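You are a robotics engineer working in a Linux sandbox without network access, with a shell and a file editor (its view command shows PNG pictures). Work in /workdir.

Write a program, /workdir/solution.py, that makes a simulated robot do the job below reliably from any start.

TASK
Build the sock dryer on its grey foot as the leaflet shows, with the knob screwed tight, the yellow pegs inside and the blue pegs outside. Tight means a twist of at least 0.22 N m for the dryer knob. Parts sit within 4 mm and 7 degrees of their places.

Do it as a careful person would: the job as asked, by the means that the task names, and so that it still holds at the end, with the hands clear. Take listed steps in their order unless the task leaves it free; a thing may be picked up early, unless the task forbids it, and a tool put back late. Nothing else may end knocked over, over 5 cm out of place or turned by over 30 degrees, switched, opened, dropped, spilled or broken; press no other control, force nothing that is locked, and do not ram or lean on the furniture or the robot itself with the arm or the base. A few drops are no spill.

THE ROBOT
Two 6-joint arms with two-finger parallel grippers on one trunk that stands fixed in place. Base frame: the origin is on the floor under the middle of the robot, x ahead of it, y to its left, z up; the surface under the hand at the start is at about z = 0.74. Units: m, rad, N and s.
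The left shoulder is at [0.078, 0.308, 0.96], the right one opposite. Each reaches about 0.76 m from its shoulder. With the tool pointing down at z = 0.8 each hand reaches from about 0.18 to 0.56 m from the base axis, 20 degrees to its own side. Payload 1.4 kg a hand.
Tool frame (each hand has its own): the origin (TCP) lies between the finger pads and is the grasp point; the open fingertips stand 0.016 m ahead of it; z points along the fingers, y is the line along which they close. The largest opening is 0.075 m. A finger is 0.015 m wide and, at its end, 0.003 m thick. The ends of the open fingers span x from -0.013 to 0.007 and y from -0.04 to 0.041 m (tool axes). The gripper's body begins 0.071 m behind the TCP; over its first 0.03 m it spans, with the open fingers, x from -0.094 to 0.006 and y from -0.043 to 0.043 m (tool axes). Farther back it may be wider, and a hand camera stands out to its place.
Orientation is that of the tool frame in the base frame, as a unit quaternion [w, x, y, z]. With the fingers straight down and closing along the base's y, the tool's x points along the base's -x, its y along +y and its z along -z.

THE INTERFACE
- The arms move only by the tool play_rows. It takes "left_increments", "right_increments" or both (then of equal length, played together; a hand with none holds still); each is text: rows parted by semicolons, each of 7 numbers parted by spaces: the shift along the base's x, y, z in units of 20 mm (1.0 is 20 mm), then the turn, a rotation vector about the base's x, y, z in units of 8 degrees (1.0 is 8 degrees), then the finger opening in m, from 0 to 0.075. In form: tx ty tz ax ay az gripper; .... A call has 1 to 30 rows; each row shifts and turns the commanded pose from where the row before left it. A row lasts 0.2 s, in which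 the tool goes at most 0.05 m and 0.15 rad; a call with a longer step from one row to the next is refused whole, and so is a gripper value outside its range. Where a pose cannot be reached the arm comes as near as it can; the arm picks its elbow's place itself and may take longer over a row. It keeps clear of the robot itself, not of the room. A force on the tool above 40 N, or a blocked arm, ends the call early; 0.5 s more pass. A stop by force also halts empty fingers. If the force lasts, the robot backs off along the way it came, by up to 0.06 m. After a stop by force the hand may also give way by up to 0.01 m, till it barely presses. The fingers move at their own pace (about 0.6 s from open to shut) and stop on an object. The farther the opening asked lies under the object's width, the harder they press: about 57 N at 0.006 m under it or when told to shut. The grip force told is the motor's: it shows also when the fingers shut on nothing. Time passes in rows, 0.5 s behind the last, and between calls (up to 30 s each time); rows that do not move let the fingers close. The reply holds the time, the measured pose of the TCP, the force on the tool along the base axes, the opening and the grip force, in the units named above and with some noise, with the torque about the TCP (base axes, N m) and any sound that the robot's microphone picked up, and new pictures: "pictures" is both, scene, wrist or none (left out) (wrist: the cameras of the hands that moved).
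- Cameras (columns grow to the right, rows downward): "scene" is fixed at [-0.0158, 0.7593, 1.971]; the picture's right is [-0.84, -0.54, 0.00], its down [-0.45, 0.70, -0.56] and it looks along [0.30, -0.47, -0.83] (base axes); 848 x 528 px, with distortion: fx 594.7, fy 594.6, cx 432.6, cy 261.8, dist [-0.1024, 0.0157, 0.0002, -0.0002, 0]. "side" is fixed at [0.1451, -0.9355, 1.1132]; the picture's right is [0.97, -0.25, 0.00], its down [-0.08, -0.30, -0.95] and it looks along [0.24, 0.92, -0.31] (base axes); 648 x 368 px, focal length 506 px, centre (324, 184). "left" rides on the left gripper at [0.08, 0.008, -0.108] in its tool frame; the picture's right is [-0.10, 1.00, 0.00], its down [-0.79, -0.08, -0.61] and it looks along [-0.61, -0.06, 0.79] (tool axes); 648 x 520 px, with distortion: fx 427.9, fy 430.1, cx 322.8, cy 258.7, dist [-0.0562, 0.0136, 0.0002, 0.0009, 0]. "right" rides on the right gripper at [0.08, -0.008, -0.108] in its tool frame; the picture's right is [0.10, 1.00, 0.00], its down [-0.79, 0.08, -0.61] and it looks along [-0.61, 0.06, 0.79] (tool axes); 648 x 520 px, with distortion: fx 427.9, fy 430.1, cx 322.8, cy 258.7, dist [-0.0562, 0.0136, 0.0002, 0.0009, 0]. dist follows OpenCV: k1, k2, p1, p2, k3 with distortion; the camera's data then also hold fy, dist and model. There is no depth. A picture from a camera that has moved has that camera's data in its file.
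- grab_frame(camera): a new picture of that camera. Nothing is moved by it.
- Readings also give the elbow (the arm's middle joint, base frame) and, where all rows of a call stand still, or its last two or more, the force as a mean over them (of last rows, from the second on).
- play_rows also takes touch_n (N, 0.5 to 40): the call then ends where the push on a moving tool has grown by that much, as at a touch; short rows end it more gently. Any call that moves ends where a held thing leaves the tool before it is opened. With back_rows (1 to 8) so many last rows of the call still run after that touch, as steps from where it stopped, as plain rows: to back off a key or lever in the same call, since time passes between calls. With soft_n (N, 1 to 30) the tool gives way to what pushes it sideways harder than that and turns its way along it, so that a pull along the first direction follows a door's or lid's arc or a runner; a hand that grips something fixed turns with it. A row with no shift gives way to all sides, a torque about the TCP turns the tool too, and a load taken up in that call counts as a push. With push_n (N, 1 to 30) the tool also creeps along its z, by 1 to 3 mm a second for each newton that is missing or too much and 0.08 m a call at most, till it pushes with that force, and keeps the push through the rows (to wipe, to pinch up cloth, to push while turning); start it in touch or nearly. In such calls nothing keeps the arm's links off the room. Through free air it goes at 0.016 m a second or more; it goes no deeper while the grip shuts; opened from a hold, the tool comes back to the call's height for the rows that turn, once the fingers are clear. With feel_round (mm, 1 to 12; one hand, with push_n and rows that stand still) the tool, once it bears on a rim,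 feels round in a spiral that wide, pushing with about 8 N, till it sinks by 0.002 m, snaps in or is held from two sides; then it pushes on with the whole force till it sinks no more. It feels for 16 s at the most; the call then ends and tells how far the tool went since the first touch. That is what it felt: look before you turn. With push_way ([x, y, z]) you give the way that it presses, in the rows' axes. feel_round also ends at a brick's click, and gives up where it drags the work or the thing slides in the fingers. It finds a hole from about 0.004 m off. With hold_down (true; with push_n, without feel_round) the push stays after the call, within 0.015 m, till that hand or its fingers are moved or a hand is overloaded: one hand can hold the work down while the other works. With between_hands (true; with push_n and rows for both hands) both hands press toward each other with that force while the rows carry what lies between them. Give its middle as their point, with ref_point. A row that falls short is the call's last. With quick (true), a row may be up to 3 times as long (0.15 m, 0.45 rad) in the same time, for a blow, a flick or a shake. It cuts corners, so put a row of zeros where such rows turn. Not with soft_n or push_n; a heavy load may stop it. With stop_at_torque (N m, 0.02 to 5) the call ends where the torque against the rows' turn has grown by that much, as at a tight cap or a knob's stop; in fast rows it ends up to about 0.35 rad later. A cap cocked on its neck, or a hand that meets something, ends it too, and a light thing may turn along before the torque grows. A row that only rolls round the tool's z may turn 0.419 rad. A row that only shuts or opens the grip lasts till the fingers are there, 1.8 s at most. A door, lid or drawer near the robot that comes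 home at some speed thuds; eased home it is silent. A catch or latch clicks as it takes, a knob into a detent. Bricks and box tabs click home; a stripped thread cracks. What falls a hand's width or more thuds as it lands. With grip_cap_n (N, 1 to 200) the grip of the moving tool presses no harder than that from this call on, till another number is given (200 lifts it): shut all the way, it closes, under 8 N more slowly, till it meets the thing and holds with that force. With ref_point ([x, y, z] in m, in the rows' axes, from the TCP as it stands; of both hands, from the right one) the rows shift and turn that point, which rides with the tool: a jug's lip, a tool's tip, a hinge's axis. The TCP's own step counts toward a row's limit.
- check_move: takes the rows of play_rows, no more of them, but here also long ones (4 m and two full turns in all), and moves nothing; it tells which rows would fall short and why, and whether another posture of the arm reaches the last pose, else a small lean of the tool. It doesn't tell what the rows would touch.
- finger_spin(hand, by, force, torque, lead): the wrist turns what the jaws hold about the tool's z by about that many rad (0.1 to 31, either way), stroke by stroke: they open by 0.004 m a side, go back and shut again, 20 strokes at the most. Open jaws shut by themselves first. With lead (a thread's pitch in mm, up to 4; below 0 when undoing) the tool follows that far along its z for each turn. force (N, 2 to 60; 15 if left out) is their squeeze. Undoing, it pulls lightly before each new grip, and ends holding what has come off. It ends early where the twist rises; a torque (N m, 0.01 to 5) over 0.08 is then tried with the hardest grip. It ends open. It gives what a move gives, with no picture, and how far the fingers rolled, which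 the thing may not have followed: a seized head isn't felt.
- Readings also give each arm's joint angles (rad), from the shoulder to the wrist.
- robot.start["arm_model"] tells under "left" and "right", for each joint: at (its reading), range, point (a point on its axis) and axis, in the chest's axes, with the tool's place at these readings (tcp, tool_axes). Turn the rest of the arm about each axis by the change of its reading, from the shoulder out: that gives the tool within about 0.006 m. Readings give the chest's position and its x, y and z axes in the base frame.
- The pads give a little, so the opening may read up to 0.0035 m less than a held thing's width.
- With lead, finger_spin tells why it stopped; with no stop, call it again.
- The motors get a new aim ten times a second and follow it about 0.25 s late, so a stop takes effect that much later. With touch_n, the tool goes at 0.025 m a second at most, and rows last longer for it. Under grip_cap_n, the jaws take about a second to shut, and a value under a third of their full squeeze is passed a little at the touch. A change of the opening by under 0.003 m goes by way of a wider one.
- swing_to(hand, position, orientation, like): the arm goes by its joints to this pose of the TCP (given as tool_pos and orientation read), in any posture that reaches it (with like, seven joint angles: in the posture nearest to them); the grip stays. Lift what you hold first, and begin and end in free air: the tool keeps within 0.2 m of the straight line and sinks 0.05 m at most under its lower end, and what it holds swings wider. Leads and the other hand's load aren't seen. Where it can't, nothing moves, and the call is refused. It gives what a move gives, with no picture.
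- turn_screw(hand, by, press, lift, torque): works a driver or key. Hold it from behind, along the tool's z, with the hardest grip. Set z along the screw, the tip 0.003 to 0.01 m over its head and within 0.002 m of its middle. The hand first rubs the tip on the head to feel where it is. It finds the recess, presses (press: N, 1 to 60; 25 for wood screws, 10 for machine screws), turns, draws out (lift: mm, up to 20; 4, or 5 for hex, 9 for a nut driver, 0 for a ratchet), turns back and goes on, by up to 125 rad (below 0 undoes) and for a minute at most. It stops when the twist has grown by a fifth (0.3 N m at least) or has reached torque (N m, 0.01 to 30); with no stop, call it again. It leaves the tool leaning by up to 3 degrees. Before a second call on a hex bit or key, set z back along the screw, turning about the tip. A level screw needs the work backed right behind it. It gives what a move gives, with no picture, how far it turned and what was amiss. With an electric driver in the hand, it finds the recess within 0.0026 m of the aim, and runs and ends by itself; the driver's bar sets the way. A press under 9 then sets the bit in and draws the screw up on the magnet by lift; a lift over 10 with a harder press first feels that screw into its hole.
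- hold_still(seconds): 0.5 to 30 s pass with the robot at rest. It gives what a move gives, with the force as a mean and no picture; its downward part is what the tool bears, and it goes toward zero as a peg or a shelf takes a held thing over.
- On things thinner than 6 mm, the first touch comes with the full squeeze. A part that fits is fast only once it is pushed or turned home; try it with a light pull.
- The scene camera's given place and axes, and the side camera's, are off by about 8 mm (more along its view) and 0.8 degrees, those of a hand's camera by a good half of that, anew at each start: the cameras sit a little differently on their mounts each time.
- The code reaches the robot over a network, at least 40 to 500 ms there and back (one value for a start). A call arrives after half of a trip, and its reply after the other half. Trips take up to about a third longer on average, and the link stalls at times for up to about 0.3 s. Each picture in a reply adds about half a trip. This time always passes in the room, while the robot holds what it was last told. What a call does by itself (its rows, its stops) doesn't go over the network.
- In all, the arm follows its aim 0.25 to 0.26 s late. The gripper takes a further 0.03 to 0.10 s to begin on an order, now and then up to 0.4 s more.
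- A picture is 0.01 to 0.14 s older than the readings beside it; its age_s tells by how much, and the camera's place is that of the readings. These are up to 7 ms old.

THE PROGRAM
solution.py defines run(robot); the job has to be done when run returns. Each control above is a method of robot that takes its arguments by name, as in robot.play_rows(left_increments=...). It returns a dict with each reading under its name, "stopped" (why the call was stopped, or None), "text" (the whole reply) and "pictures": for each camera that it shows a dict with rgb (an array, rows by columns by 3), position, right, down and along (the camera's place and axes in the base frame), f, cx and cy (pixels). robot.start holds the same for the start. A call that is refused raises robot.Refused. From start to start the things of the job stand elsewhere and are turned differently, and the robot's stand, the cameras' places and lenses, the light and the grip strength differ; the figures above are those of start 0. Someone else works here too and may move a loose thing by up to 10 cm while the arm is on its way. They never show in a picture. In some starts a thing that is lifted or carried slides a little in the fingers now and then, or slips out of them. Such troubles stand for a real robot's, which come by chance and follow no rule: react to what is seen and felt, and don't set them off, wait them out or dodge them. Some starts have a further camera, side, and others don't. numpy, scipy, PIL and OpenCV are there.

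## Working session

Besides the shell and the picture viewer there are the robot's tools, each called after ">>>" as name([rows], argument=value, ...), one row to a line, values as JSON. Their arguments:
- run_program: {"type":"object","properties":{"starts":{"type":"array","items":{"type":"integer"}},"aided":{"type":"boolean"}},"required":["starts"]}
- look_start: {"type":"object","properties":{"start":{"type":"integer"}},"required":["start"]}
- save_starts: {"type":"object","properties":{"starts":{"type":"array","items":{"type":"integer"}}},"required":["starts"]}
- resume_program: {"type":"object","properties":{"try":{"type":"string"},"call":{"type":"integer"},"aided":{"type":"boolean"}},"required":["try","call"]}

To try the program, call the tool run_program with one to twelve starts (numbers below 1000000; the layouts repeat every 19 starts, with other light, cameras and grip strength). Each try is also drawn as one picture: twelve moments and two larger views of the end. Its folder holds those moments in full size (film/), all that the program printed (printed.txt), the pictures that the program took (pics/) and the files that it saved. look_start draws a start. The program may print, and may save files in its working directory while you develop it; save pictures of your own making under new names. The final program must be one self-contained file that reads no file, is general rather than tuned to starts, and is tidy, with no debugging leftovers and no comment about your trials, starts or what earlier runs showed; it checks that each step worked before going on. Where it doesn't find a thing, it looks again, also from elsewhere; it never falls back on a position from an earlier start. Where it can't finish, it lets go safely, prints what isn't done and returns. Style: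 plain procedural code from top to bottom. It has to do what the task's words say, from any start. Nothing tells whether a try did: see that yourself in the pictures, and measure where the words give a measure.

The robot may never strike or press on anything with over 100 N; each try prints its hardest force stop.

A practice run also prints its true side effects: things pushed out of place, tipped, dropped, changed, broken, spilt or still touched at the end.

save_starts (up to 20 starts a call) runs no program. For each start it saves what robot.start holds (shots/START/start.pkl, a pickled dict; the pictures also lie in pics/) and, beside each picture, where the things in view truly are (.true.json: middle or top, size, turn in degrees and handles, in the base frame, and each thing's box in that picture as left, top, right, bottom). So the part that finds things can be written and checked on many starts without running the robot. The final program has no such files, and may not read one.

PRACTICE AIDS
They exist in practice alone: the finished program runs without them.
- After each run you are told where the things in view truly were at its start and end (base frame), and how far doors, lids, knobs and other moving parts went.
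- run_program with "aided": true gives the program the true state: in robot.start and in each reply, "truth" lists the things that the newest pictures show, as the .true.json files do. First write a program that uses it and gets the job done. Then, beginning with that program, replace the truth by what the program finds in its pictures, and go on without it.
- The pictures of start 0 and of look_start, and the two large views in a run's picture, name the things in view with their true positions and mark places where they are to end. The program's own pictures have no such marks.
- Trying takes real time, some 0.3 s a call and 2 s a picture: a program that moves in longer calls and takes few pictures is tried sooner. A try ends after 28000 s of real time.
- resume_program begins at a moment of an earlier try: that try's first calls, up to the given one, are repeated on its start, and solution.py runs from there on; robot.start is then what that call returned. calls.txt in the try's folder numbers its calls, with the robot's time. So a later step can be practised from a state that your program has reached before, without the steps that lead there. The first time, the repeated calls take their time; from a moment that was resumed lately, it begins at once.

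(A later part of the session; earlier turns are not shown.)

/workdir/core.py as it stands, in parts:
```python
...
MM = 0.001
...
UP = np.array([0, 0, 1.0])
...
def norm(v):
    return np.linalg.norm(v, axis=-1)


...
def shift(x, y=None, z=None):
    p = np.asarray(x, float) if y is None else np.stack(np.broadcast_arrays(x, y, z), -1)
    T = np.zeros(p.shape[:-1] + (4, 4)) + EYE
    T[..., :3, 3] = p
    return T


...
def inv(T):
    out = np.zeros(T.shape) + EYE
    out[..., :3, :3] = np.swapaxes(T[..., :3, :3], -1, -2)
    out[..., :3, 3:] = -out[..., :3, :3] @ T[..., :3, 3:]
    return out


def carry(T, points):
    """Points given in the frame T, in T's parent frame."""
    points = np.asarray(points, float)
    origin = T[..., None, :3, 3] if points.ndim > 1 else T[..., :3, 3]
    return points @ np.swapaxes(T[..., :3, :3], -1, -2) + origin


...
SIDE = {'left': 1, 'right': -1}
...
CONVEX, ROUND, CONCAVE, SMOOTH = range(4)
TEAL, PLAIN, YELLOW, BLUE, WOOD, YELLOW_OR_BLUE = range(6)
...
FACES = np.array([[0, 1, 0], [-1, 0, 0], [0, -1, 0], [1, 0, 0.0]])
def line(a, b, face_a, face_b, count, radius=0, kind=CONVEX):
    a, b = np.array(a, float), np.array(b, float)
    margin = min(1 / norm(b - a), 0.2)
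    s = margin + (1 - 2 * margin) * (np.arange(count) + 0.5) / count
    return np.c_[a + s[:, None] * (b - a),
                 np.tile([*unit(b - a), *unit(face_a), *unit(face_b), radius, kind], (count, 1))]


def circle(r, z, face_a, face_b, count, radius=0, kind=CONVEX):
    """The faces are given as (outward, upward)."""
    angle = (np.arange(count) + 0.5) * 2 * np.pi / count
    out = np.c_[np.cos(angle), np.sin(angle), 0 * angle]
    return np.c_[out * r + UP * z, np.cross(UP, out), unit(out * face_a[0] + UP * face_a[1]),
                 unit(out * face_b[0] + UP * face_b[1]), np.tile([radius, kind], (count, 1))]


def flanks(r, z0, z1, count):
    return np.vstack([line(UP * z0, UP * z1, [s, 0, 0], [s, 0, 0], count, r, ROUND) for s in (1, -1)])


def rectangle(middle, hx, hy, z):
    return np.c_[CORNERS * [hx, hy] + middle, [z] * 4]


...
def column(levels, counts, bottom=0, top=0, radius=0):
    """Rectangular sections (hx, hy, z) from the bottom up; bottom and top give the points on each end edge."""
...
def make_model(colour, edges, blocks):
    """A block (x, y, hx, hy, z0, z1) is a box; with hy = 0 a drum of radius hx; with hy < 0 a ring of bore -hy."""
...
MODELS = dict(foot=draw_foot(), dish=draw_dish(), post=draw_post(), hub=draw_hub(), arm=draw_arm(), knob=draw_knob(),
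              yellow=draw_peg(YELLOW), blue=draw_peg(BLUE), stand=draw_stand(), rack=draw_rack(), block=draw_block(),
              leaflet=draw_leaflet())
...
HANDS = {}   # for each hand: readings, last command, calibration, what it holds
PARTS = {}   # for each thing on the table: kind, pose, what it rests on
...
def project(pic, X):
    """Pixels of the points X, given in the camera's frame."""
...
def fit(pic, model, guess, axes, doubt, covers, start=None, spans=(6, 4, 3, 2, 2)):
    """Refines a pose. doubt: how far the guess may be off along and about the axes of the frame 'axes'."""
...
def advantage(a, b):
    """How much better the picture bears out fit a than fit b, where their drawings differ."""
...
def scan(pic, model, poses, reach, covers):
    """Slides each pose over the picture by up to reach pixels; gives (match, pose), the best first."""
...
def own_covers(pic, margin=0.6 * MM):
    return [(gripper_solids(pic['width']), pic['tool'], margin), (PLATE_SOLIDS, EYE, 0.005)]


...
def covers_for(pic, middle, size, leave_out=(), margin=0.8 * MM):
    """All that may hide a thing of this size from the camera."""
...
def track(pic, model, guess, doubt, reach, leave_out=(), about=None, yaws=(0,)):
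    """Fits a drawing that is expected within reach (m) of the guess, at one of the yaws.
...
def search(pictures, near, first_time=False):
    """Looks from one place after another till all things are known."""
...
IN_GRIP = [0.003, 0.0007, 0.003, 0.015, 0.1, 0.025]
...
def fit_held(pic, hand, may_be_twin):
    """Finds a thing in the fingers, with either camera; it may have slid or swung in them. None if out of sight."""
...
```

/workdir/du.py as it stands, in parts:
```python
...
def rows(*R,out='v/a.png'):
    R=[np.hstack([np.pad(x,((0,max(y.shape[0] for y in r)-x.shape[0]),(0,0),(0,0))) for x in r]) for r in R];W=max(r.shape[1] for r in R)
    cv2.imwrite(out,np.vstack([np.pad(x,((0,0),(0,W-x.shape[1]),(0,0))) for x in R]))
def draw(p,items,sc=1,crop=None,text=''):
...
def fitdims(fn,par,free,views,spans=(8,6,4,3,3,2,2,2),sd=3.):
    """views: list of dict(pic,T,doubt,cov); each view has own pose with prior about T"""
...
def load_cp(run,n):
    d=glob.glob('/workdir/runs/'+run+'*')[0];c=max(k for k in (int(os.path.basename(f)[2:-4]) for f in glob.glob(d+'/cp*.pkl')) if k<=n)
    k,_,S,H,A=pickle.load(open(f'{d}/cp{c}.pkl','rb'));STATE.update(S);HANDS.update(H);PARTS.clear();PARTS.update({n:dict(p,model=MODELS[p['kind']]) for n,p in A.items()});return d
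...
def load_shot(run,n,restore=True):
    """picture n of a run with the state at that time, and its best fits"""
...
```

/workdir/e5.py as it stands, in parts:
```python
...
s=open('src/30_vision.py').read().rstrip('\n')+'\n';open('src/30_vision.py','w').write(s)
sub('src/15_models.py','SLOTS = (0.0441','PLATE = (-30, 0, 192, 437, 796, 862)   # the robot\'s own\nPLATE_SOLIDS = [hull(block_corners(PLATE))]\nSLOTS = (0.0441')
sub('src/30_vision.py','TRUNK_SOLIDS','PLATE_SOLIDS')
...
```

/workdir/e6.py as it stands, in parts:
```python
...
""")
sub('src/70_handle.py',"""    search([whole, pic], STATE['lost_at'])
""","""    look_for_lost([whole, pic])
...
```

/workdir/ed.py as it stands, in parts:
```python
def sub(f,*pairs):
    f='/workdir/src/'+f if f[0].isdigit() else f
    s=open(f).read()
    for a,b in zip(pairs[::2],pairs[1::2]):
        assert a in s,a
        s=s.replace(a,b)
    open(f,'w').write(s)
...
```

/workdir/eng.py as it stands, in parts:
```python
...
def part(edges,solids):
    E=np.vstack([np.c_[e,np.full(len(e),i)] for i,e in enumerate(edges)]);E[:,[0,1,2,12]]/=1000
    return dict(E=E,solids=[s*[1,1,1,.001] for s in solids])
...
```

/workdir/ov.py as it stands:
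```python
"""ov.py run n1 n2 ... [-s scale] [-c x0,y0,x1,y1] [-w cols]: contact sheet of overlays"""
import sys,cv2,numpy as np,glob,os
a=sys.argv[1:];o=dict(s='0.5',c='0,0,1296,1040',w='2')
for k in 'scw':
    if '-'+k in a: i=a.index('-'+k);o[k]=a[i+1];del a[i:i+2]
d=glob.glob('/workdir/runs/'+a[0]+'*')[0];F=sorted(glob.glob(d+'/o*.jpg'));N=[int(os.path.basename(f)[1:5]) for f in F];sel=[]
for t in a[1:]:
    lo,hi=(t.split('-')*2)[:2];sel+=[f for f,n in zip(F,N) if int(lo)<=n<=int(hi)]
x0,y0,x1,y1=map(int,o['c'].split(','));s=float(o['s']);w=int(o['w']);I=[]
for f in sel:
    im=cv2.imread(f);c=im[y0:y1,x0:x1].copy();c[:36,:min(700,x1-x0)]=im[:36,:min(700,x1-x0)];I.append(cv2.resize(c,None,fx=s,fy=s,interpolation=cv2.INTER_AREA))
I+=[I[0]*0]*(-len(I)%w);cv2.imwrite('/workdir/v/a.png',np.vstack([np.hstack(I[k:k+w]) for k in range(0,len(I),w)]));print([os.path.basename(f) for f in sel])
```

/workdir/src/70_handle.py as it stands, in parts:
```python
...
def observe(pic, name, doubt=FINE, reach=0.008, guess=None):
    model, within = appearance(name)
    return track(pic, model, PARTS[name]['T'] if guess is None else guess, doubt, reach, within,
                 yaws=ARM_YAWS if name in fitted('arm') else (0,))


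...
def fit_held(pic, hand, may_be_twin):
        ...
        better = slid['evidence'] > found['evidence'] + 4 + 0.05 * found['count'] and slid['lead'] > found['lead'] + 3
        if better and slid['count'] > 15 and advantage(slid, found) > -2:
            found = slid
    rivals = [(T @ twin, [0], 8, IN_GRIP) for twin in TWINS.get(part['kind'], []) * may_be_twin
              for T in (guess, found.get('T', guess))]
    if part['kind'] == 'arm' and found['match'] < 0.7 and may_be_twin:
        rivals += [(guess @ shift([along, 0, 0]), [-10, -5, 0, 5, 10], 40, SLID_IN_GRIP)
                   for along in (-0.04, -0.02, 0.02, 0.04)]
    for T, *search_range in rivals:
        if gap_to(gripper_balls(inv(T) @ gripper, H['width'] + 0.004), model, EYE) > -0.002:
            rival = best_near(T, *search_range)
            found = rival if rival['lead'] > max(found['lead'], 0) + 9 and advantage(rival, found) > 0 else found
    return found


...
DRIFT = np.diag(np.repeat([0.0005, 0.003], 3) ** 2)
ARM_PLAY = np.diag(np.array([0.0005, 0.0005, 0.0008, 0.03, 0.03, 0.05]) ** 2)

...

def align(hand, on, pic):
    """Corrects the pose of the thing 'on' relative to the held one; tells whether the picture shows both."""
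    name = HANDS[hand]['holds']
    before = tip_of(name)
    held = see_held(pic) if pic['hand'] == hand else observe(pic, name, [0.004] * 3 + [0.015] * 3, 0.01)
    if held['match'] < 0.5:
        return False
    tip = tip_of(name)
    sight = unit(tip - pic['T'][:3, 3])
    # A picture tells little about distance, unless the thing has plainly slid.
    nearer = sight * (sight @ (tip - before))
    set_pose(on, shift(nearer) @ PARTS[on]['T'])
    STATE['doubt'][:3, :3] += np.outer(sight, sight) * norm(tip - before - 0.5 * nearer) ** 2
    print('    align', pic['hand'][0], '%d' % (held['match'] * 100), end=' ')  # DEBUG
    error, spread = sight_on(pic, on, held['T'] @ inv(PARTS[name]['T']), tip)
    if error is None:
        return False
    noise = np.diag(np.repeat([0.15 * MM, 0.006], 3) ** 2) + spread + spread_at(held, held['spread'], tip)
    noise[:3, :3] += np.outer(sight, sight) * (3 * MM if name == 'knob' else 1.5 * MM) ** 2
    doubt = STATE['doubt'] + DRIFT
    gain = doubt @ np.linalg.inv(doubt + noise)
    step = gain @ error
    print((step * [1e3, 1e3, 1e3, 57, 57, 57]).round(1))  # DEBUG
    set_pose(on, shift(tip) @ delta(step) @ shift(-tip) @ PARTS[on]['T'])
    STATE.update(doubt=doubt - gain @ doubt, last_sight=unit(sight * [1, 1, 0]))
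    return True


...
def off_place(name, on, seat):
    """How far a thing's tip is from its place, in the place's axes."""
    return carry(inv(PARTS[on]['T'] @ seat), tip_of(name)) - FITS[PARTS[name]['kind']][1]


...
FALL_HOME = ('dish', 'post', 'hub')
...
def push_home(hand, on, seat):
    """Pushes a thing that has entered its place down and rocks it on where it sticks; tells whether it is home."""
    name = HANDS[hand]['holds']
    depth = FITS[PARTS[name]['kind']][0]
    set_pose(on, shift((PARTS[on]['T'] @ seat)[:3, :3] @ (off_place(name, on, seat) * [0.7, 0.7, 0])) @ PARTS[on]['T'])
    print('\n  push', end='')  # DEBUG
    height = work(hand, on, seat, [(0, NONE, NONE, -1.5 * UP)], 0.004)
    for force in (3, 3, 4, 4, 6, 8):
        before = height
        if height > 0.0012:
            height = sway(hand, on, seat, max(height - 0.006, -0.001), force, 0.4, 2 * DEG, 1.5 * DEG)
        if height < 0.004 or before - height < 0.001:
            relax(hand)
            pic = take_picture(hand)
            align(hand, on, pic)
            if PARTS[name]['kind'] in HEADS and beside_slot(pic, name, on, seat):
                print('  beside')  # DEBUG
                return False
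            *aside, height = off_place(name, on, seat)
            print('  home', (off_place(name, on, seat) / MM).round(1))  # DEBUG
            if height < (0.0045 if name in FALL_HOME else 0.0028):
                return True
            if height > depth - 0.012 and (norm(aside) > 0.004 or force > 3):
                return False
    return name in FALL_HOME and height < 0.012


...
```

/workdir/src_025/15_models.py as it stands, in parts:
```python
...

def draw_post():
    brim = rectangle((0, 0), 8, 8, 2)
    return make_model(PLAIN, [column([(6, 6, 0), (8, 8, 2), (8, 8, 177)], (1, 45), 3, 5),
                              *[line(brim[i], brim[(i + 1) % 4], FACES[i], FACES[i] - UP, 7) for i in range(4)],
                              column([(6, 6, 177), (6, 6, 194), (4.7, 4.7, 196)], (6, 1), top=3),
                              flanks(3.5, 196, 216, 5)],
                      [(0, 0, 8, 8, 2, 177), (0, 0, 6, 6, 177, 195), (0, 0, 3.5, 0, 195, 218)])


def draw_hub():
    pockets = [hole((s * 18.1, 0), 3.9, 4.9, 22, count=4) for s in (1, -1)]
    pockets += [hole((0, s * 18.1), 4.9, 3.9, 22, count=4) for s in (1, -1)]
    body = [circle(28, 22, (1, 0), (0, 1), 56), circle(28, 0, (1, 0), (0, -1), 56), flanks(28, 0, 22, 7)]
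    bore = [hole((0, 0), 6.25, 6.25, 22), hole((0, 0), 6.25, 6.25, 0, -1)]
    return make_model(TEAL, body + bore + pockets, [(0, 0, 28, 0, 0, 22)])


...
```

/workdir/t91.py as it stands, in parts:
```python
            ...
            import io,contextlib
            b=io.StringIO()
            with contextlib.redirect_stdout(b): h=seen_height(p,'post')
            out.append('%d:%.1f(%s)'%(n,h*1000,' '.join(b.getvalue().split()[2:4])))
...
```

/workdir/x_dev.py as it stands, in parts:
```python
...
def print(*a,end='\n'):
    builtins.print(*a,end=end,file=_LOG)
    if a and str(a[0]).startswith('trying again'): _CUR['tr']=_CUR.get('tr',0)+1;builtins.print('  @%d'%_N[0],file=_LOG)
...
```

View /workdir/v/a.png

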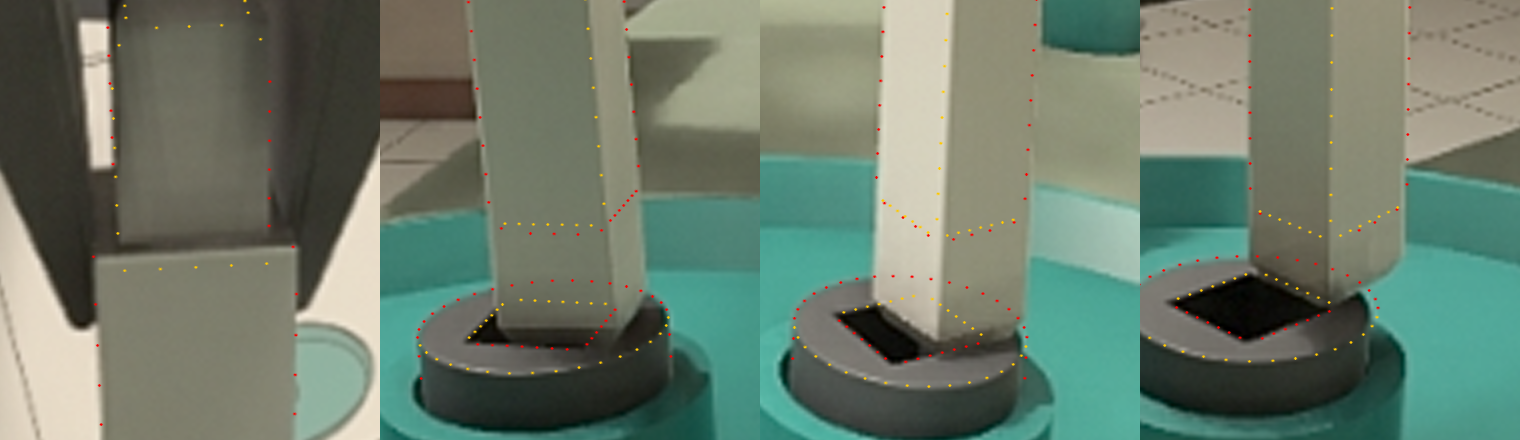

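```bash
cd /workdir && cat > t98.py <<'E'
from du import *
import sys
def profile(p,hand):
    H=HANDS[hand];m=MODELS['post'];g=p['tool']@H['grasp'];pad=p['tool']@shift(UP*.008)
    cov=covers_for(p,carry(g,m['middle']),m['size'],['post'],0);out=[]
    for a in np.arange(-24,25,4):
        T=g@shift(UP*a*MM);st=scan(p,m,[T],8,cov)
        f=max([fit(p,m,T,pad,IN_GRIP,cov,s,(8,6,4,3,2,2)) for _,s in st]+[fit(p,m,T,pad,IN_GRIP,cov)],key=lambda f:f['evidence'])
        out.append(((inv(g)@f['T'])[2,3]*1e3,f))
    return out
for run,ns in(('025_start115',(104,106,111,123)),):
  for n in ns:
    p,_=load_shot(run,n);o=profile(p,'left');base=o[6][1]
    print(n,' '.join('%.0f:%.0f/%.0f/%.0f'%(a,f['evidence'],f['lead'],advantage(f,base)) for a,f in o),'n',int(base['count']),base['shown'])
E
python t98.py; python ov.py 025_start115 104 -s 0.7 -w 1 -c 300,0,1000,1040
```

```text
104 -23:-42/51/-1 -19:-41/56/3 -14:-41/63/17 -11:-35/70/13 -10:-50/51/9 -4:-50/45/-0 2:-45/45/0 5:-57/28/3 8:-80/-8/2 11:-77/-7/1 16:-69/0/8 20:-11/61/7 25:-12/57/7 n 64 95
106 -24:36/53/-4 -19:44/61/6 -15:53/63/8 -13:49/65/16 -8:46/55/2 -4:43/52/2 -0:48/54/0 4:32/36/-3 7:53/56/3 12:49/52/-4 16:41/45/0 19:52/54/-0 24:42/45/2 n 71 118
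111 -24:17/40/-8 -19:31/58/7 -15:37/69/15 -13:32/64/9 -7:26/49/-1 -4:34/54/3 -0:29/44/0 7:37/49/-1 7:31/43/-2 11:34/43/-4 16:36/43/-0 19:41/46/1 23:42/47/4 n 61 89
123 -23:0/7/-24 -17:20/38/-12 -13:24/44/-4 -10:24/50/6 -7:27/56/4 -1:23/47/2 1:26/56/0 4:1/16/-1 8:-1/12/-7 14:12/31/-9 19:19/32/-12 22:17/31/-14 23:20/22/-9 n 67 103
['o0104.jpg']
```

View /workdir/v/a.png

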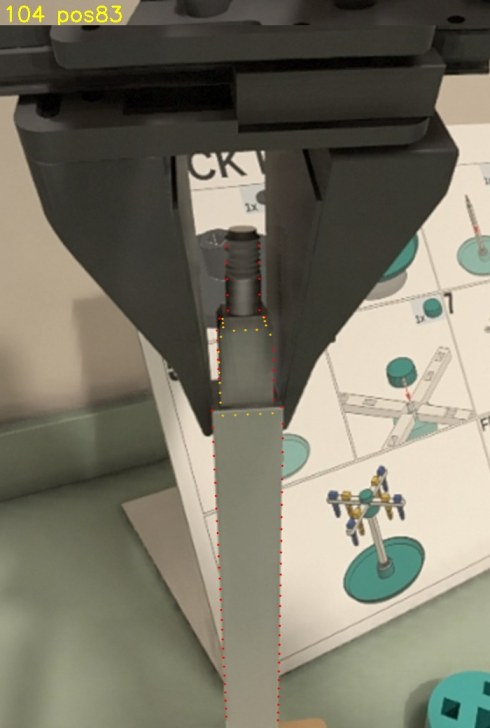

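```bash
cd /workdir && cat > t99.py <<'E'
from du import *
V=[]
for d in sorted(glob.glob('runs/02[245]*')):
    r=os.path.basename(d);c=0
    for f in sorted(glob.glob(d+'/f0*.pkl')):
        D=pickle.load(open(f,'rb'));n=int(os.path.basename(f)[1:5])
        if not D['snap'] or 'pos' not in D['fits']: continue
        H,A=D['snap'];h=D['pic']['hand']
        if A.get('post',{}).get('state')=='held':
            p,_=load_shot(r,n);own=H[h]['holds']=='post';c+=1
            if c<6: V.append((r,n,own,{k:v for k,v in p.items()},{k:{a:b for a,b in v.items() if a not in('lens','prior')} for k,v in HANDS.items()},{k:dict(v,model=None) for k,v in PARTS.items()}))
pickle.dump(V,open('/tmp/posts.pkl','wb'));print(len(V),sum(v[2] for v in V))
E
python t99.py; cat > t100.py <<'E'
from du import *
V=pickle.load(open('/tmp/posts.pkl','rb'));load_cp('025_start115',100)
def use(v):
    for h in SIDE: HANDS[h].update(v[4][h])
    PARTS.clear();PARTS.update({k:dict(p,model=MODELS[p['kind']]) for k,p in v[5].items()});return dict(v[3])
if __name__=='__main__':
    R=[]
    for v in [v for v in V if v[2]][1::13][:7]:
        p=use(v);f=fit_held(p,p['hand'],False)
        im=draw(p,[(MODELS['post'],f['T'],own_covers(p,0))],3,text='')
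        uv=project(p,carry(inv(p['T'])@f['T'],UP*.195))*3;u,w=int(im.shape[1]-uv[0]),int(im.shape[0]-uv[1])
        R.append(im[max(w-260,0):w+260,u-110:u+110])
    rows(R)
E
python t100.py
```

```text
180 113
```

View /workdir/v/a.png

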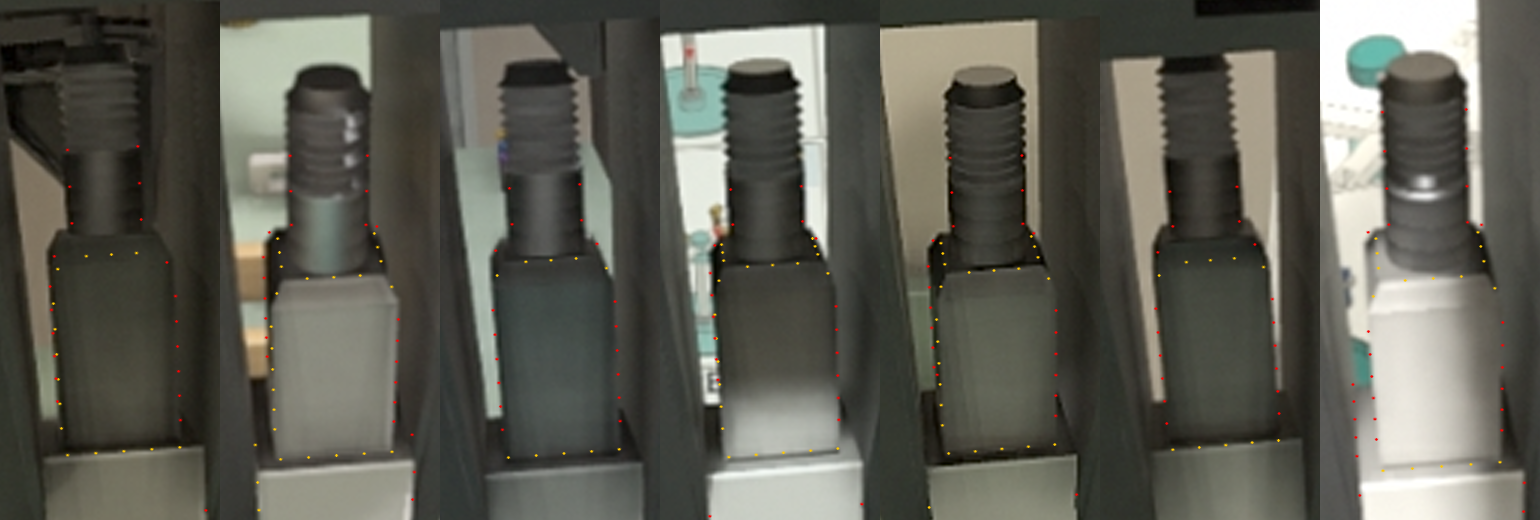

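```bash
cd /workdir && cat > t101.py <<'E'
from t100 import *
def post(zt=198,wt=4.7,ch=2,ht=6,zs=218,rs=3,hp=8):
    brim = rectangle((0, 0), 8, 8, 2); neck = rectangle((0, 0), ht, ht, 177)
    return make_model(PLAIN, [column([(6, 6, 0), (hp, hp, 2), (hp, hp, 177)], (1, 45), 3, 11),
                              *[line(brim[i], brim[(i + 1) % 4], FACES[i], FACES[i] - UP, 7) for i in range(4)],
                              *[line(neck[i], neck[(i + 1) % 4], FACES[i], UP, 7, kind=CONCAVE) for i in range(4)],
                              column([(ht, ht, 177), (ht, ht, zt-ch), (wt, wt, zt)], (6, 1), top=7),
                              flanks(3.5, zt, 216, 5), circle(rs, zs, (1, 0.5), (0, 1), 12)],
                      [(0, 0, 8, 8, 2, 177), (0, 0, 6, 6, 177, 197), (0, 0, 3.5, 0, 197, 218)])
if __name__=='__main__':
  views=[];m=post()
  for v in [v for v in V if v[2] and 'start115' not in v[0]][::3]:
    p=use(v);f=fit_held(p,p['hand'],False);pad=p['tool']@shift(UP*.008);cov=own_covers(p,-.001)
    g=max((fit(p,m,f['T']@shift(UP*a*MM),pad,IN_GRIP,cov,None,(4,3,2,2)) for a in(-3,-2,-1,0,1)),key=lambda f:f['lead'])
    views.append(dict(pic=p,T=g['T'],doubt=IN_GRIP,cov=cov,axes=pad,dz=(inv(f['T'])@g['T'])[2,3]))
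  print(np.round([v['dz']*1e3 for v in views],1))
  par=fitdims(post,dict(zt=198,wt=4.7,ch=2,ht=6,zs=218,rs=3),['zt','wt','ht','zs','rs'],views,(4,3,3,2,2,2))
  R=[]
  for v in views[1::5][:7]:
        p=v['pic'];im=draw(p,[(post(**par),v['fit'],v['cov'])],3,text='')
        uv=project(p,carry(inv(p['T'])@v['fit'],UP*.195))*3;u,w=int(im.shape[1]-uv[0]),int(im.shape[0]-uv[1])
        R.append(im[max(w-260,0):w+260,u-110:u+110])
  rows(R)
E
python t101.py
```

```text
[-1.6 -2.1 -0.5 -1.5 -1.7 -2.6 -1.1 -2.  -0.  -2.1 -2.1 -1.6 -1.6 -1.6 -1.6  0.  -1.3 -1.7 -2.2 -1.4 -1.3 -1.8 -0.1 -1.8 -0.7 -1.9 -1.8 -1.7  0.1 -1.8 -0.1 -1.6 -2.  -1.7 -1.4 -2.2 -1.4]
{'zt': 197.86, 'wt': 4.88, 'ch': 2.0, 'ht': 6.0, 'zs': 219.37, 'rs': 1.97} sd [0.07 0.05 0.02 0.5  0.48] res 0.27 37
```

View /workdir/v/a.png

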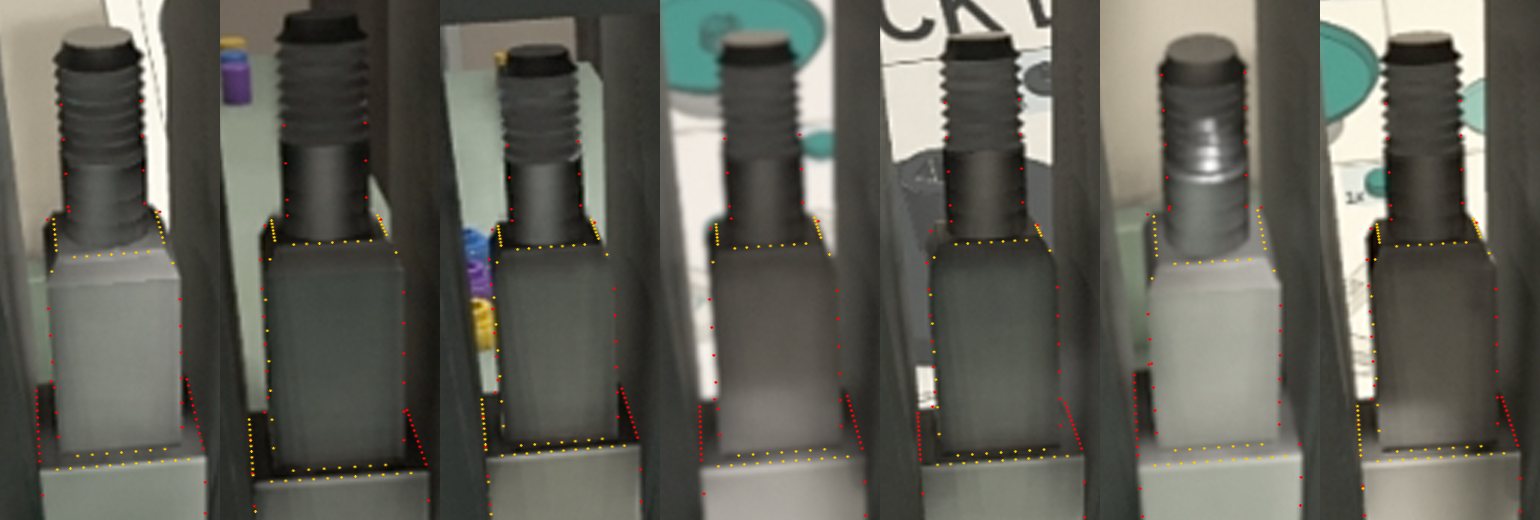

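```bash
cd /workdir && python - <<'E'
from ed import sub
s=open('src/15_models.py').read()
a=s.index("def draw_post():");b=s.index("def draw_hub():")
s=s[:a]+'''def draw_post():
    brim, neck = rectangle((0, 0), 8, 8, 2), rectangle((0, 0), 6, 6, 177)
    edges = [column([(6, 6, 0), (8, 8, 2), (8, 8, 177)], (1, 45), 3, 9),
             column([(6, 6, 177), (6, 6, 196), (4.9, 4.9, 198)], (6, 1), top=6), flanks(3.5, 198, 216, 5)]
    edges += [line(brim[i], brim[(i + 1) % 4], FACES[i], FACES[i] - UP, 7) for i in range(4)]
    edges += [line(neck[i], neck[(i + 1) % 4], FACES[i], UP, 6, kind=CONCAVE) for i in range(4)]
    return make_model(PLAIN, edges, [(0, 0, 8, 8, 2, 177), (0, 0, 6, 6, 177, 197), (0, 0, 3.5, 0, 197, 218)])


'''+s[b:]
open('src/15_models.py','w').write(s)
sub('src/70_handle.py',"""    for T, *search_range in rivals:
""","""    if part['kind'] == 'post':   # only its shoulder shows how far it has slid along itself
        rivals += [(found.get('T', guess) @ shift(UP * along * MM), [0], 5, IN_GRIP)
                   for along in (-4, 4, -8, 8, -12, 12, -16, -20, -24)]
    for T, *search_range in rivals:
""","""def align(hand, on, pic):
""",'''def see_from_aside(pic, hand):
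    """Finds the thing that a hand holds in the other hand's picture. The post's end shows whether it has slid."""
    H = HANDS[hand]
    name, doubt = H['holds'], [0.004] * 3 + [0.015] * 3
    found = observe(pic, name, doubt, 0.01)
    for along in (-0.015, 0.015) if name == 'post' else ():
        rival = observe(pic, name, doubt, 0.01, PARTS[name]['T'] @ shift(UP * along))
        if rival['lead'] > max(found['lead'], 0) + 6 and advantage(rival, found) > 6:
            found = rival
    slid = (inv(PARTS[name]['T']) @ found['T'])[2, 3]
    if name == 'post' and found['match'] > 0.6 and abs(slid) > 0.009:
        print('  SLID ASIDE', round(slid * 1e3))  # DEBUG
        H['grasp'], PARTS[name]['T'] = H['grasp'] @ shift(UP * slid), PARTS[name]['T'] @ shift(UP * slid)
    return found


def align(hand, on, pic):
''',"observe(pic, name, [0.004] * 3 + [0.015] * 3, 0.01)\n    if held","see_from_aside(pic, hand)\n    if held")
E
python build.py x_dev.py; cat > t102.py <<'E'
from t100 import *
import io,contextlib,sys
k=int(sys.argv[1]);own=[];oth=[]
for v in V[k::2]:
    p=use(v);h=next(h for h in SIDE if HANDS[h]['holds']);row=[];g0=HANDS[h]['grasp'].copy();T0=PARTS['post']['T'].copy()
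    for a in(0,13):
        HANDS[h]['grasp']=g0@shift(UP*a*MM);PARTS['post']['T']=T0@shift(UP*a*MM)
        with contextlib.redirect_stdout(io.StringIO()): f=fit_held(p,h,False) if v[2] else see_from_aside(p,h)
        row+=[(inv(p['tool']@g0 if v[2] else T0)@f['T'])[2,3]*1e3,f['match']]
    (own if v[2] else oth).append(row)
    if abs(row[0]+1.5)>4.5 or abs(row[2]-row[0])>3: print(v[:3],np.array(row))
print('own',len(own),np.median(own,0),np.min(own,0),'other',len(oth),np.median(oth,0),np.min(oth,0))
E
(python t102.py 0 > /tmp/a.txt &  python t102.py 1 > /tmp/b.txt; wait); cat /tmp/a.txt /tmp/b.txt
```

```text
2962 lines
('022_start70', 104, False) [ 1.12  0.87 13.02  0.73]
('022_start72', 149, True) [-11.98   0.9  -14.09   0.85]
('022_start76', 120, False) [-2.21  0.76  6.51  0.77]
('022_start80', 137, True) [ 0.1   0.91 20.8   0.91]
('022_start80', 142, False) [-0.36  0.71 11.99  0.72]
('024_start100', 111, False) [ 0.14  0.87 -3.15  0.89]
('024_start102', 97, True) [ 0.3   0.84 19.11  0.85]
('024_start104', 81, False) [-1.99  0.61 13.26  0.58]
('024_start104', 85, False) [-1.54  0.67 13.    0.65]
('024_start94', 153, False) [-0.76  0.8  12.16  0.83]
('024_start95', 102, True) [-1.47  0.9  13.08  0.86]
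('025_start106', 118, True) [-0.32  0.79 31.59  0.86]
('025_start107', 111, False) [-4.18  0.54 13.16  0.64]
('025_start108', 116, True) [ 0.11  0.81 20.71  0.8 ]
('025_start114', 104, False) [-0.44  0.82 13.02  0.74]
('025_start115', 106, True) [-13.08   0.88  10.82   0.82]
('025_start115', 111, True) [-13.86   0.84  15.42   0.85]
own 56 [-1.01  0.88 -0.71  0.88] [-13.86   0.75 -14.09   0.74] other 34 [-1.68  0.8  -1.45  0.78] [-5.32  0.54 -5.88  0.58]
('022_start73', 155, False) [-1.57  0.86 12.    0.83]
('022_start78', 113, True) [-1.11  0.84 19.53  0.9 ]
('022_start79', 78, False) [-3.28  0.76 12.34  0.7 ]
('022_start79', 82, False) [-0.57  0.62 12.56  0.62]
('024_start103', 122, True) [-0.02  0.74 22.15  0.81]
('024_start103', 131, False) [-1.35  0.81 -4.55  0.92]
('024_start95', 100, True) [-0.37  0.89 23.85  0.92]
('024_start95', 104, False) [ 0.1   0.85 13.08  0.77]
('024_start97', 116, False) [-1.43  0.78 12.33  0.74]
('024_start99', 134, False) [-15.     0.89  -5.43   0.9 ]
('025_start107', 108, True) [-0.46  0.92 -3.71  0.89]
('025_start107', 120, True) [-3.77  0.93 31.98  0.96]
('025_start109', 108, False) [-0.77  0.8   3.37  0.7 ]
('025_start111', 128, False) [-15.     0.9   -2.57   0.89]
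('025_start112', 118, False) [-0.39  0.57 12.88  0.59]
('025_start115', 104, True) [-12.32   0.87  20.27   0.88]
('025_start115', 109, False) [-15.58   0.92  14.53   0.77]
('025_start115', 113, False) [-14.9    0.73  12.44   0.68]
own 57 [-0.93  0.88 -0.69  0.88] [-12.32   0.68  -3.77   0.66] other 33 [-1.89  0.87 -2.38  0.84] [-15.58   0.57  -5.43   0.59]
```

```bash
cd /workdir && python - <<'E'
import glob,re,numpy as np
R={}
for f in sorted(glob.glob('runs/02[1245]*/log.txt')):
    k=None;L=open(f).read().split('\n')
    for i,l in enumerate(L):
        m=re.search(r'peck (\D+?)\d* [lr] \[([^\]]*)\]',l)
        if m: k=m[1];R.setdefault('peck '+k,[]).append((*map(float,m[2].split()),f[5:17]))
        m=re.search(r'home \[([^\]]*)\]',l)
        if m and 'check' in L[i+1]: R.setdefault(k,[]).append((*map(float,m[1].split()),f[5:17]))
for k,v in sorted(R.items()):
    a=sorted([(round(float(np.hypot(x,y)),1),z,r) for x,y,z,r in v])
    z=sorted((z,r) for x,y,z,r in v)
    print(k,len(v),'aside',a[len(a)//2][0],a[-3:],'z',z[:2] if 'peck' not in k else (z[len(z)//2][0],z[-3:]))
E
grep -n -A12 "step post" runs/022_start72/log.txt | cut -c1-150 | head -16;  awk '!/@/' runs/025_start115/log.txt | uniq -c | sed -n 61,140p | grep -v "align\|peck\|sway\|draw\|out \|^ *1 $" | cut -c1-150
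```

```text
arm 183 aside 1.0 [(3.1, 1.3, '022_start70/'), (3.4, 1.3, '025_start116'), (14.5, -20.5, '022_start79/')] z [(-20.5, '022_start79/'), (-2.0, '021_start66/')]
blue 180 aside 2.1 [(5.8, 1.2, '021_start58/'), (6.1, 0.9, '022_start77/'), (6.2, -1.0, '025_start113')] z [(-2.9, '022_start76/'), (-2.5, '021_start63/')]
dish 48 aside 0.8 [(1.1, 0.2, '025_start115'), (1.1, 0.4, '025_start112'), (1.2, 0.9, '024_start101')] z [(-0.7, '022_start81/'), (-0.5, '022_start79/')]
hub 46 aside 0.9 [(2.2, -0.7, '025_start110'), (2.5, -0.6, '024_start94/'), (2.7, 0.3, '024_start96/')] z [(-3.1, '022_start74/'), (-2.7, '021_start61/')]
peck arm 237 aside 0.6 [(3.0, 23.3, '021_start59/'), (3.0, 24.6, '021_start62/'), (3.2, 23.4, '021_start62/')] z (23.0, [(25.6, '021_start68/'), (25.8, '021_start64/'), (25.8, '024_start101')])
peck blue 181 aside 0.6 [(3.3, 56.0, '025_start110'), (3.4, 51.8, '025_start107'), (4.5, 51.1, '021_start69/')] z (54.9, [(58.0, '022_start70/'), (58.1, '024_start94/'), (59.3, '022_start70/')])
peck dish 52 aside 0.5 [(2.4, 36.2, '021_start64/'), (2.5, 36.0, '021_start61/'), (2.8, 35.8, '024_start105')] z (36.3, [(37.7, '024_start103'), (38.4, '024_start94/'), (38.6, '024_start94/')])
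peck hub 50 aside 0.8 [(2.0, 43.6, '024_start98/'), (2.1, 43.3, '024_start101'), (2.5, 43.3, '025_start108')] z (44.0, [(44.9, '022_start77/'), (44.9, '025_start112'), (45.8, '025_start106')])
peck knob 47 aside 0.8 [(2.0, 13.7, '021_start67/'), (2.5, 12.5, '024_start96/'), (3.0, 10.6, '024_start101')] z (11.9, [(13.3, '024_start98/'), (13.4, '025_start113'), (13.7, '021_start67/')])
peck post 99 aside 0.8 [(15.5, 38.3, '025_start115'), (23.7, 54.5, '025_start115'), (24.4, 54.1, '025_start115')] z (39.0, [(49.3, '025_start115'), (54.1, '025_start115'), (54.5, '025_start115')])
peck yellow 185 aside 0.6 [(2.6, 53.9, '022_start81/'), (3.6, 51.1, '025_start107'), (3.6, 54.3, '024_start97/')] z (55.0, [(57.0, '022_start80/'), (57.5, '024_start104'), (57.7, '025_start110')])
post 49 aside 1.6 [(4.3, 3.9, '021_start58/'), (5.2, 3.3, '025_start115'), (26.0, -17.7, '025_start115')] z [(-17.7, '025_start115'), (-3.5, '025_start108')]
yellow 180 aside 1.7 [(6.5, -0.5, '022_start71/'), (7.3, -3.7, '021_start64/'), (7.4, -2.5, '021_start68/')] z [(-4.5, '021_start63/'), (-4.2, '022_start76/')]
16:== step post 1 call 138 pics 30 cpu 47
17-take post left 0.2
18-  SLID post [ 3.  0. 10. -0. -1.  0.] 91
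19-    align l 80 0 n0     align r 75 77 n35 [ 1.7 -0.3 -1.4 -0.1 -0.1 -0.1]
20-    align l 86 0 n0     align r 77 76 n31 [-0.5  5.   2.6  0.1 -0.1 -0. ]
21-
22-  peck post l [ 2.3  3.5 39.6]    [ 3.   4.8 37.4] [ 2. -1.  7.]
23-  sway 2    [ 7.8  2.  37.7] [-0.  0.  1.]    [ 8.5  3.8 37.5] [ 1. -1.  8.]
24-  out    [-1.3 -1.2 42.7] [-1.  2. -1.]    align l 86 0 n0     align r 81 64 n29 [ 0.  -0.5 -1.2 -0.1 -0.1 -0.1]
25-
26-  peck post l [ 0.5  0.1 39.4]    [ 0.1 -0.5 27.3] [-0.  0.  1.]
27-  push    [-0.4  0.   4.6] [ 2. -1. 10.]
28-  sway 3    [4.3 2.8 4.4] [ 1. -1.  6.]    align l 84 82 n20 [-0.1 -0.7 -0.3  0.1 -0.1  0.2]
      1   push    [  4.  -36.5  24. ] [-1. -1. 11.]
      4     check post unseen
      1 trying again: cannot see the foot
      1 take post right 0.3
      1 trying again: the post is not where it was
     15 trying again: no way to move the post
      1 Not done: post 1, hub 1, arm 1, arm 2, arm 3, arm 4, knob 1, tightening the knob, yellow 1, yellow 2, yellow 3, yellow 4, blue 1, blue 2, blue
      1 step post 1 calls 334 cpu 124 troubles 20
```

```bash
cd /workdir && python - <<'E'
from ed import sub
s=open('src/70_handle.py').read()
a=s.index("def see_from_aside(");b=s.index("def align(")
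s=s[:a]+'''def see_from_aside(pic, hand):
    """Finds the thing that a hand holds in the other hand's picture. The post's end shows whether it has slid."""
    H = HANDS[hand]
    name, part = H['holds'], PARTS[H['holds']]
    if name == 'post':
        end = max((track(pic, POST_END, part['T'] @ shift(UP * along), [0.006] * 3 + [0.015] * 3, 0.01, list(PARTS))
                   for along in (0, -0.008, 0.008, -0.016, 0.016, -0.024)), key=lambda f: f['lead'])
        slid = shift(UP * (inv(part['T']) @ end['T'])[2, 3])
        print('  end %d %d %.1f' % (end['match'] * 100, end['count'], slid[2, 3] * 1e3), end='')  # DEBUG
        if end['match'] > 0.8 and end['count'] > 15 and abs(slid[2, 3]) > 0.009:
            H['grasp'], part['T'] = H['grasp'] @ slid, part['T'] @ slid
    return observe(pic, name, [0.004] * 3 + [0.015] * 3, 0.01)


'''+s[b:]
open('src/70_handle.py','w').write(s)
sub('src/70_handle.py',"""        rivals += [(found.get('T', guess) @ shift(UP * along * MM), [0], 5, IN_GRIP)
                   for along in (-4, 4, -8, 8, -12, 12, -16, -20, -24)]
""","""        unslid = found.get('T', guess) @ shift(UP * (inv(found.get('T', guess)) @ guess)[2, 3])
        rivals += [(unslid @ shift(UP * along * MM), [0], 5, IN_GRIP)
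                   for along in (0, -4, 4, -8, 8, -12, 12, -16, -20, -24)]
""","""ARM_PLAY = ""","""POST_END = dict(MODELS['post'], edges=MODELS['post']['edges'][MODELS['post']['edges'][:, 2] < 0.025],
                middle=UP * 0.012, size=0.02)
ARM_PLAY = ""","""            if height < (0.0045 if name in FALL_HOME else 0.0028):
                return True
""","""            if height < -0.009 or norm(aside) > 0.012:
                return False
            if height < (0.0045 if name in FALL_HOME else 0.0028):
                return True
""","""    return name in FALL_HOME and height < 0.012
""","""    return name in FALL_HOME and height < 0.012 and norm(off_place(name, on, seat)[:2]) < 0.008
""")
E
python build.py x_dev.py; python - <<'E'
s=open('/workdir/t102.py').read()
s=s.replace("with contextlib.redirect_stdout(io.StringIO()): f=","b=io.StringIO()\n        with contextlib.redirect_stdout(b): f=").replace("f['match']]","f['match']];txt+=b.getvalue()").replace("row=[];","row=[];txt='';").replace("np.array(row))","np.array(row),txt)")
open('/workdir/t102.py','w').write(s)
E
(python t102.py 0 > /tmp/a.txt &  python t102.py 1 > /tmp/b.txt; wait); cat /tmp/a.txt /tmp/b.txt
```

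```text
2965 lines
('022_start70', 107, False) [-1.83  0.79 12.33  0.62]   end 78 22 0.7  end 76 21 -13.2
('022_start72', 149, True) [-11.79   0.89 -14.09   0.85] 
('022_start72', 153, False) [-2.9   0.72 13.58  0.71]   end 75 21 -6.7  end 76 21 -18.4
('022_start74', 90, True) [-0.91  0.82 13.43  0.82] 
('022_start74', 120, True) [-0.52  0.85 13.68  0.84] 
('022_start76', 112, True) [0.96 0.88 3.98 0.87] 
('022_start76', 120, False) [-2.21  0.76  6.51  0.77]   end 62 16 4.0  end 70 18 -7.9
('022_start78', 115, False) [-2.8   0.94 12.99  0.84]   end 82 23 -1.6  end 75 21 -15.4
('022_start80', 137, True) [ 0.1   0.91 20.8   0.91] 
('024_start100', 111, False) [ 0.14  0.87 13.06  0.82]   end 71 20 3.2  end 74 21 -10.4
('024_start102', 106, False) [-1.81  0.76 12.85  0.64]   end 69 18 -2.5  end 66 18 -14.8
('024_start104', 81, False) [-1.99  0.61 13.26  0.58]   end 78 22 -2.0  end 77 22 -15.6
('024_start104', 85, False) [-1.54  0.67 13.    0.65]   end 60 16 -10.3  end 68 18 -18.4
('024_start105', 237, False) [ 0.81  0.8  13.3   0.71]   end 76 21 1.7  end 77 22 -10.8
('024_start94', 149, False) [-5.32  0.63 12.75  0.48]   end 67 18 -8.1  end 67 18 -19.7
('024_start94', 153, False) [-0.76  0.8  12.16  0.83]   end 75 14 -9.3  end 66 12 -23.0
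('024_start95', 102, True) [-1.47  0.9  13.08  0.86] 
('024_start96', 110, False) [-0.76  0.71 12.26  0.62]   end 82 23 3.1  end 83 23 -8.9
('024_start98', 101, False) [-1.08  0.85  8.98  0.78]   end 84 24 0.2  end 75 21 -10.2
('025_start106', 126, False) [-0.45  0.81 12.88  0.73]   end 56 16 -10.6  end 59 16 -13.5
('025_start107', 111, False) [-4.18  0.54 13.16  0.64]   end 69 19 -4.6  end 71 20 -17.0
('025_start110', 134, False) [-2.11  0.8  12.56  0.78]   end 76 21 -8.5  end 75 21 -22.0
('025_start112', 129, True) [-1.4   0.95  5.92  0.87] 
('025_start114', 104, False) [-0.44  0.82 13.02  0.74]   end 83 22 -2.2  end 78 21 -13.1
('025_start115', 106, True) [-13.08   0.88  10.82   0.82] 
('025_start115', 111, True) [-13.91   0.84  15.42   0.85] 
('025_start116', 115, False) [-2.13  0.71 12.18  0.58]   end 67 19 -2.4  end 68 19 -16.2
('025_start116', 118, False) [-2.84  0.65 12.44  0.55]   end 66 18 -0.4  end 62 17 -16.5
own 56 [-0.92  0.88 -0.65  0.89] [-13.91   0.75 -14.09   0.75] other 34 [-1.68  0.8  10.57  0.76] [-5.32  0.54 -5.78  0.48]
('022_start73', 155, False) [-1.57  0.86 12.    0.83]   end 68 19 -9.8  end 70 20 -21.8
('022_start75', 131, False) [-9.48  0.94 12.24  0.79]   end 86 24 -9.5  end 76 21 -23.5
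('022_start77', 107, False) [-3.1   0.91 12.53  0.75]   end 78 22 -5.0  end 67 19 -20.8
('022_start78', 113, True) [-1.11  0.84 19.53  0.9 ] 
('022_start79', 78, False) [-3.28  0.76 12.34  0.7 ]   end 65 12 15.2  end 66 12 -1.1
('022_start79', 82, False) [-0.57  0.62 12.56  0.62]   end 69 19 -3.9  end 70 20 -15.8
('024_start103', 122, True) [-0.02  0.74 22.15  0.81] 
('024_start103', 131, False) [-1.35  0.81 -7.75  0.88]   end 83 23 -7.2  end 81 23 -20.8
('024_start95', 108, False) [-1.66  0.78 12.34  0.63]   end 61 17 0.0  end 59 16 -13.8
('024_start99', 130, False) [-4.46  0.74 12.32  0.54]   end 73 20 -3.6  end 70 19 -17.2
('024_start99', 134, False) [-1.6   0.79 11.57  0.79]   end 70 20 -13.2  end 65 18 -26.9
('025_start107', 108, True) [-0.46  0.92  5.72  0.88] 
('025_start109', 104, False) [-1.81  0.57 12.95  0.45]   end 62 17 -2.1  end 63 17 -13.6
('025_start109', 108, False) [-0.77  0.8   3.37  0.7 ]   end 74 21 -0.1  end 74 21 -12.4
('025_start113', 141, False) [-3.48  0.7  13.82  0.62]   end 67 19 -6.2  end 65 18 -18.0
('025_start113', 145, False) [-0.69  0.74 12.26  0.67]   end 79 22 -1.7  end 71 20 -24.7
('025_start115', 104, True) [-12.32   0.87 -12.72   0.86] 
('025_start115', 109, False) [-0.1   0.77 14.53  0.77]   end 61 17 -18.2  end 64 18 -25.2
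('025_start115', 113, False) [ 0.04  0.67 12.44  0.68]   end 65 17 -14.3  end 68 18 -28.0
('025_start117', 76, False) [-2.2   0.92 -6.52  0.97]   end 85 23 -6.0  end 85 23 -19.5
own 57 [-0.93  0.88 -0.7   0.88] [-12.32   0.68 -12.72   0.66] other 33 [-1.57  0.85  1.15  0.8 ] [-9.48  0.57 -7.75  0.45]
```

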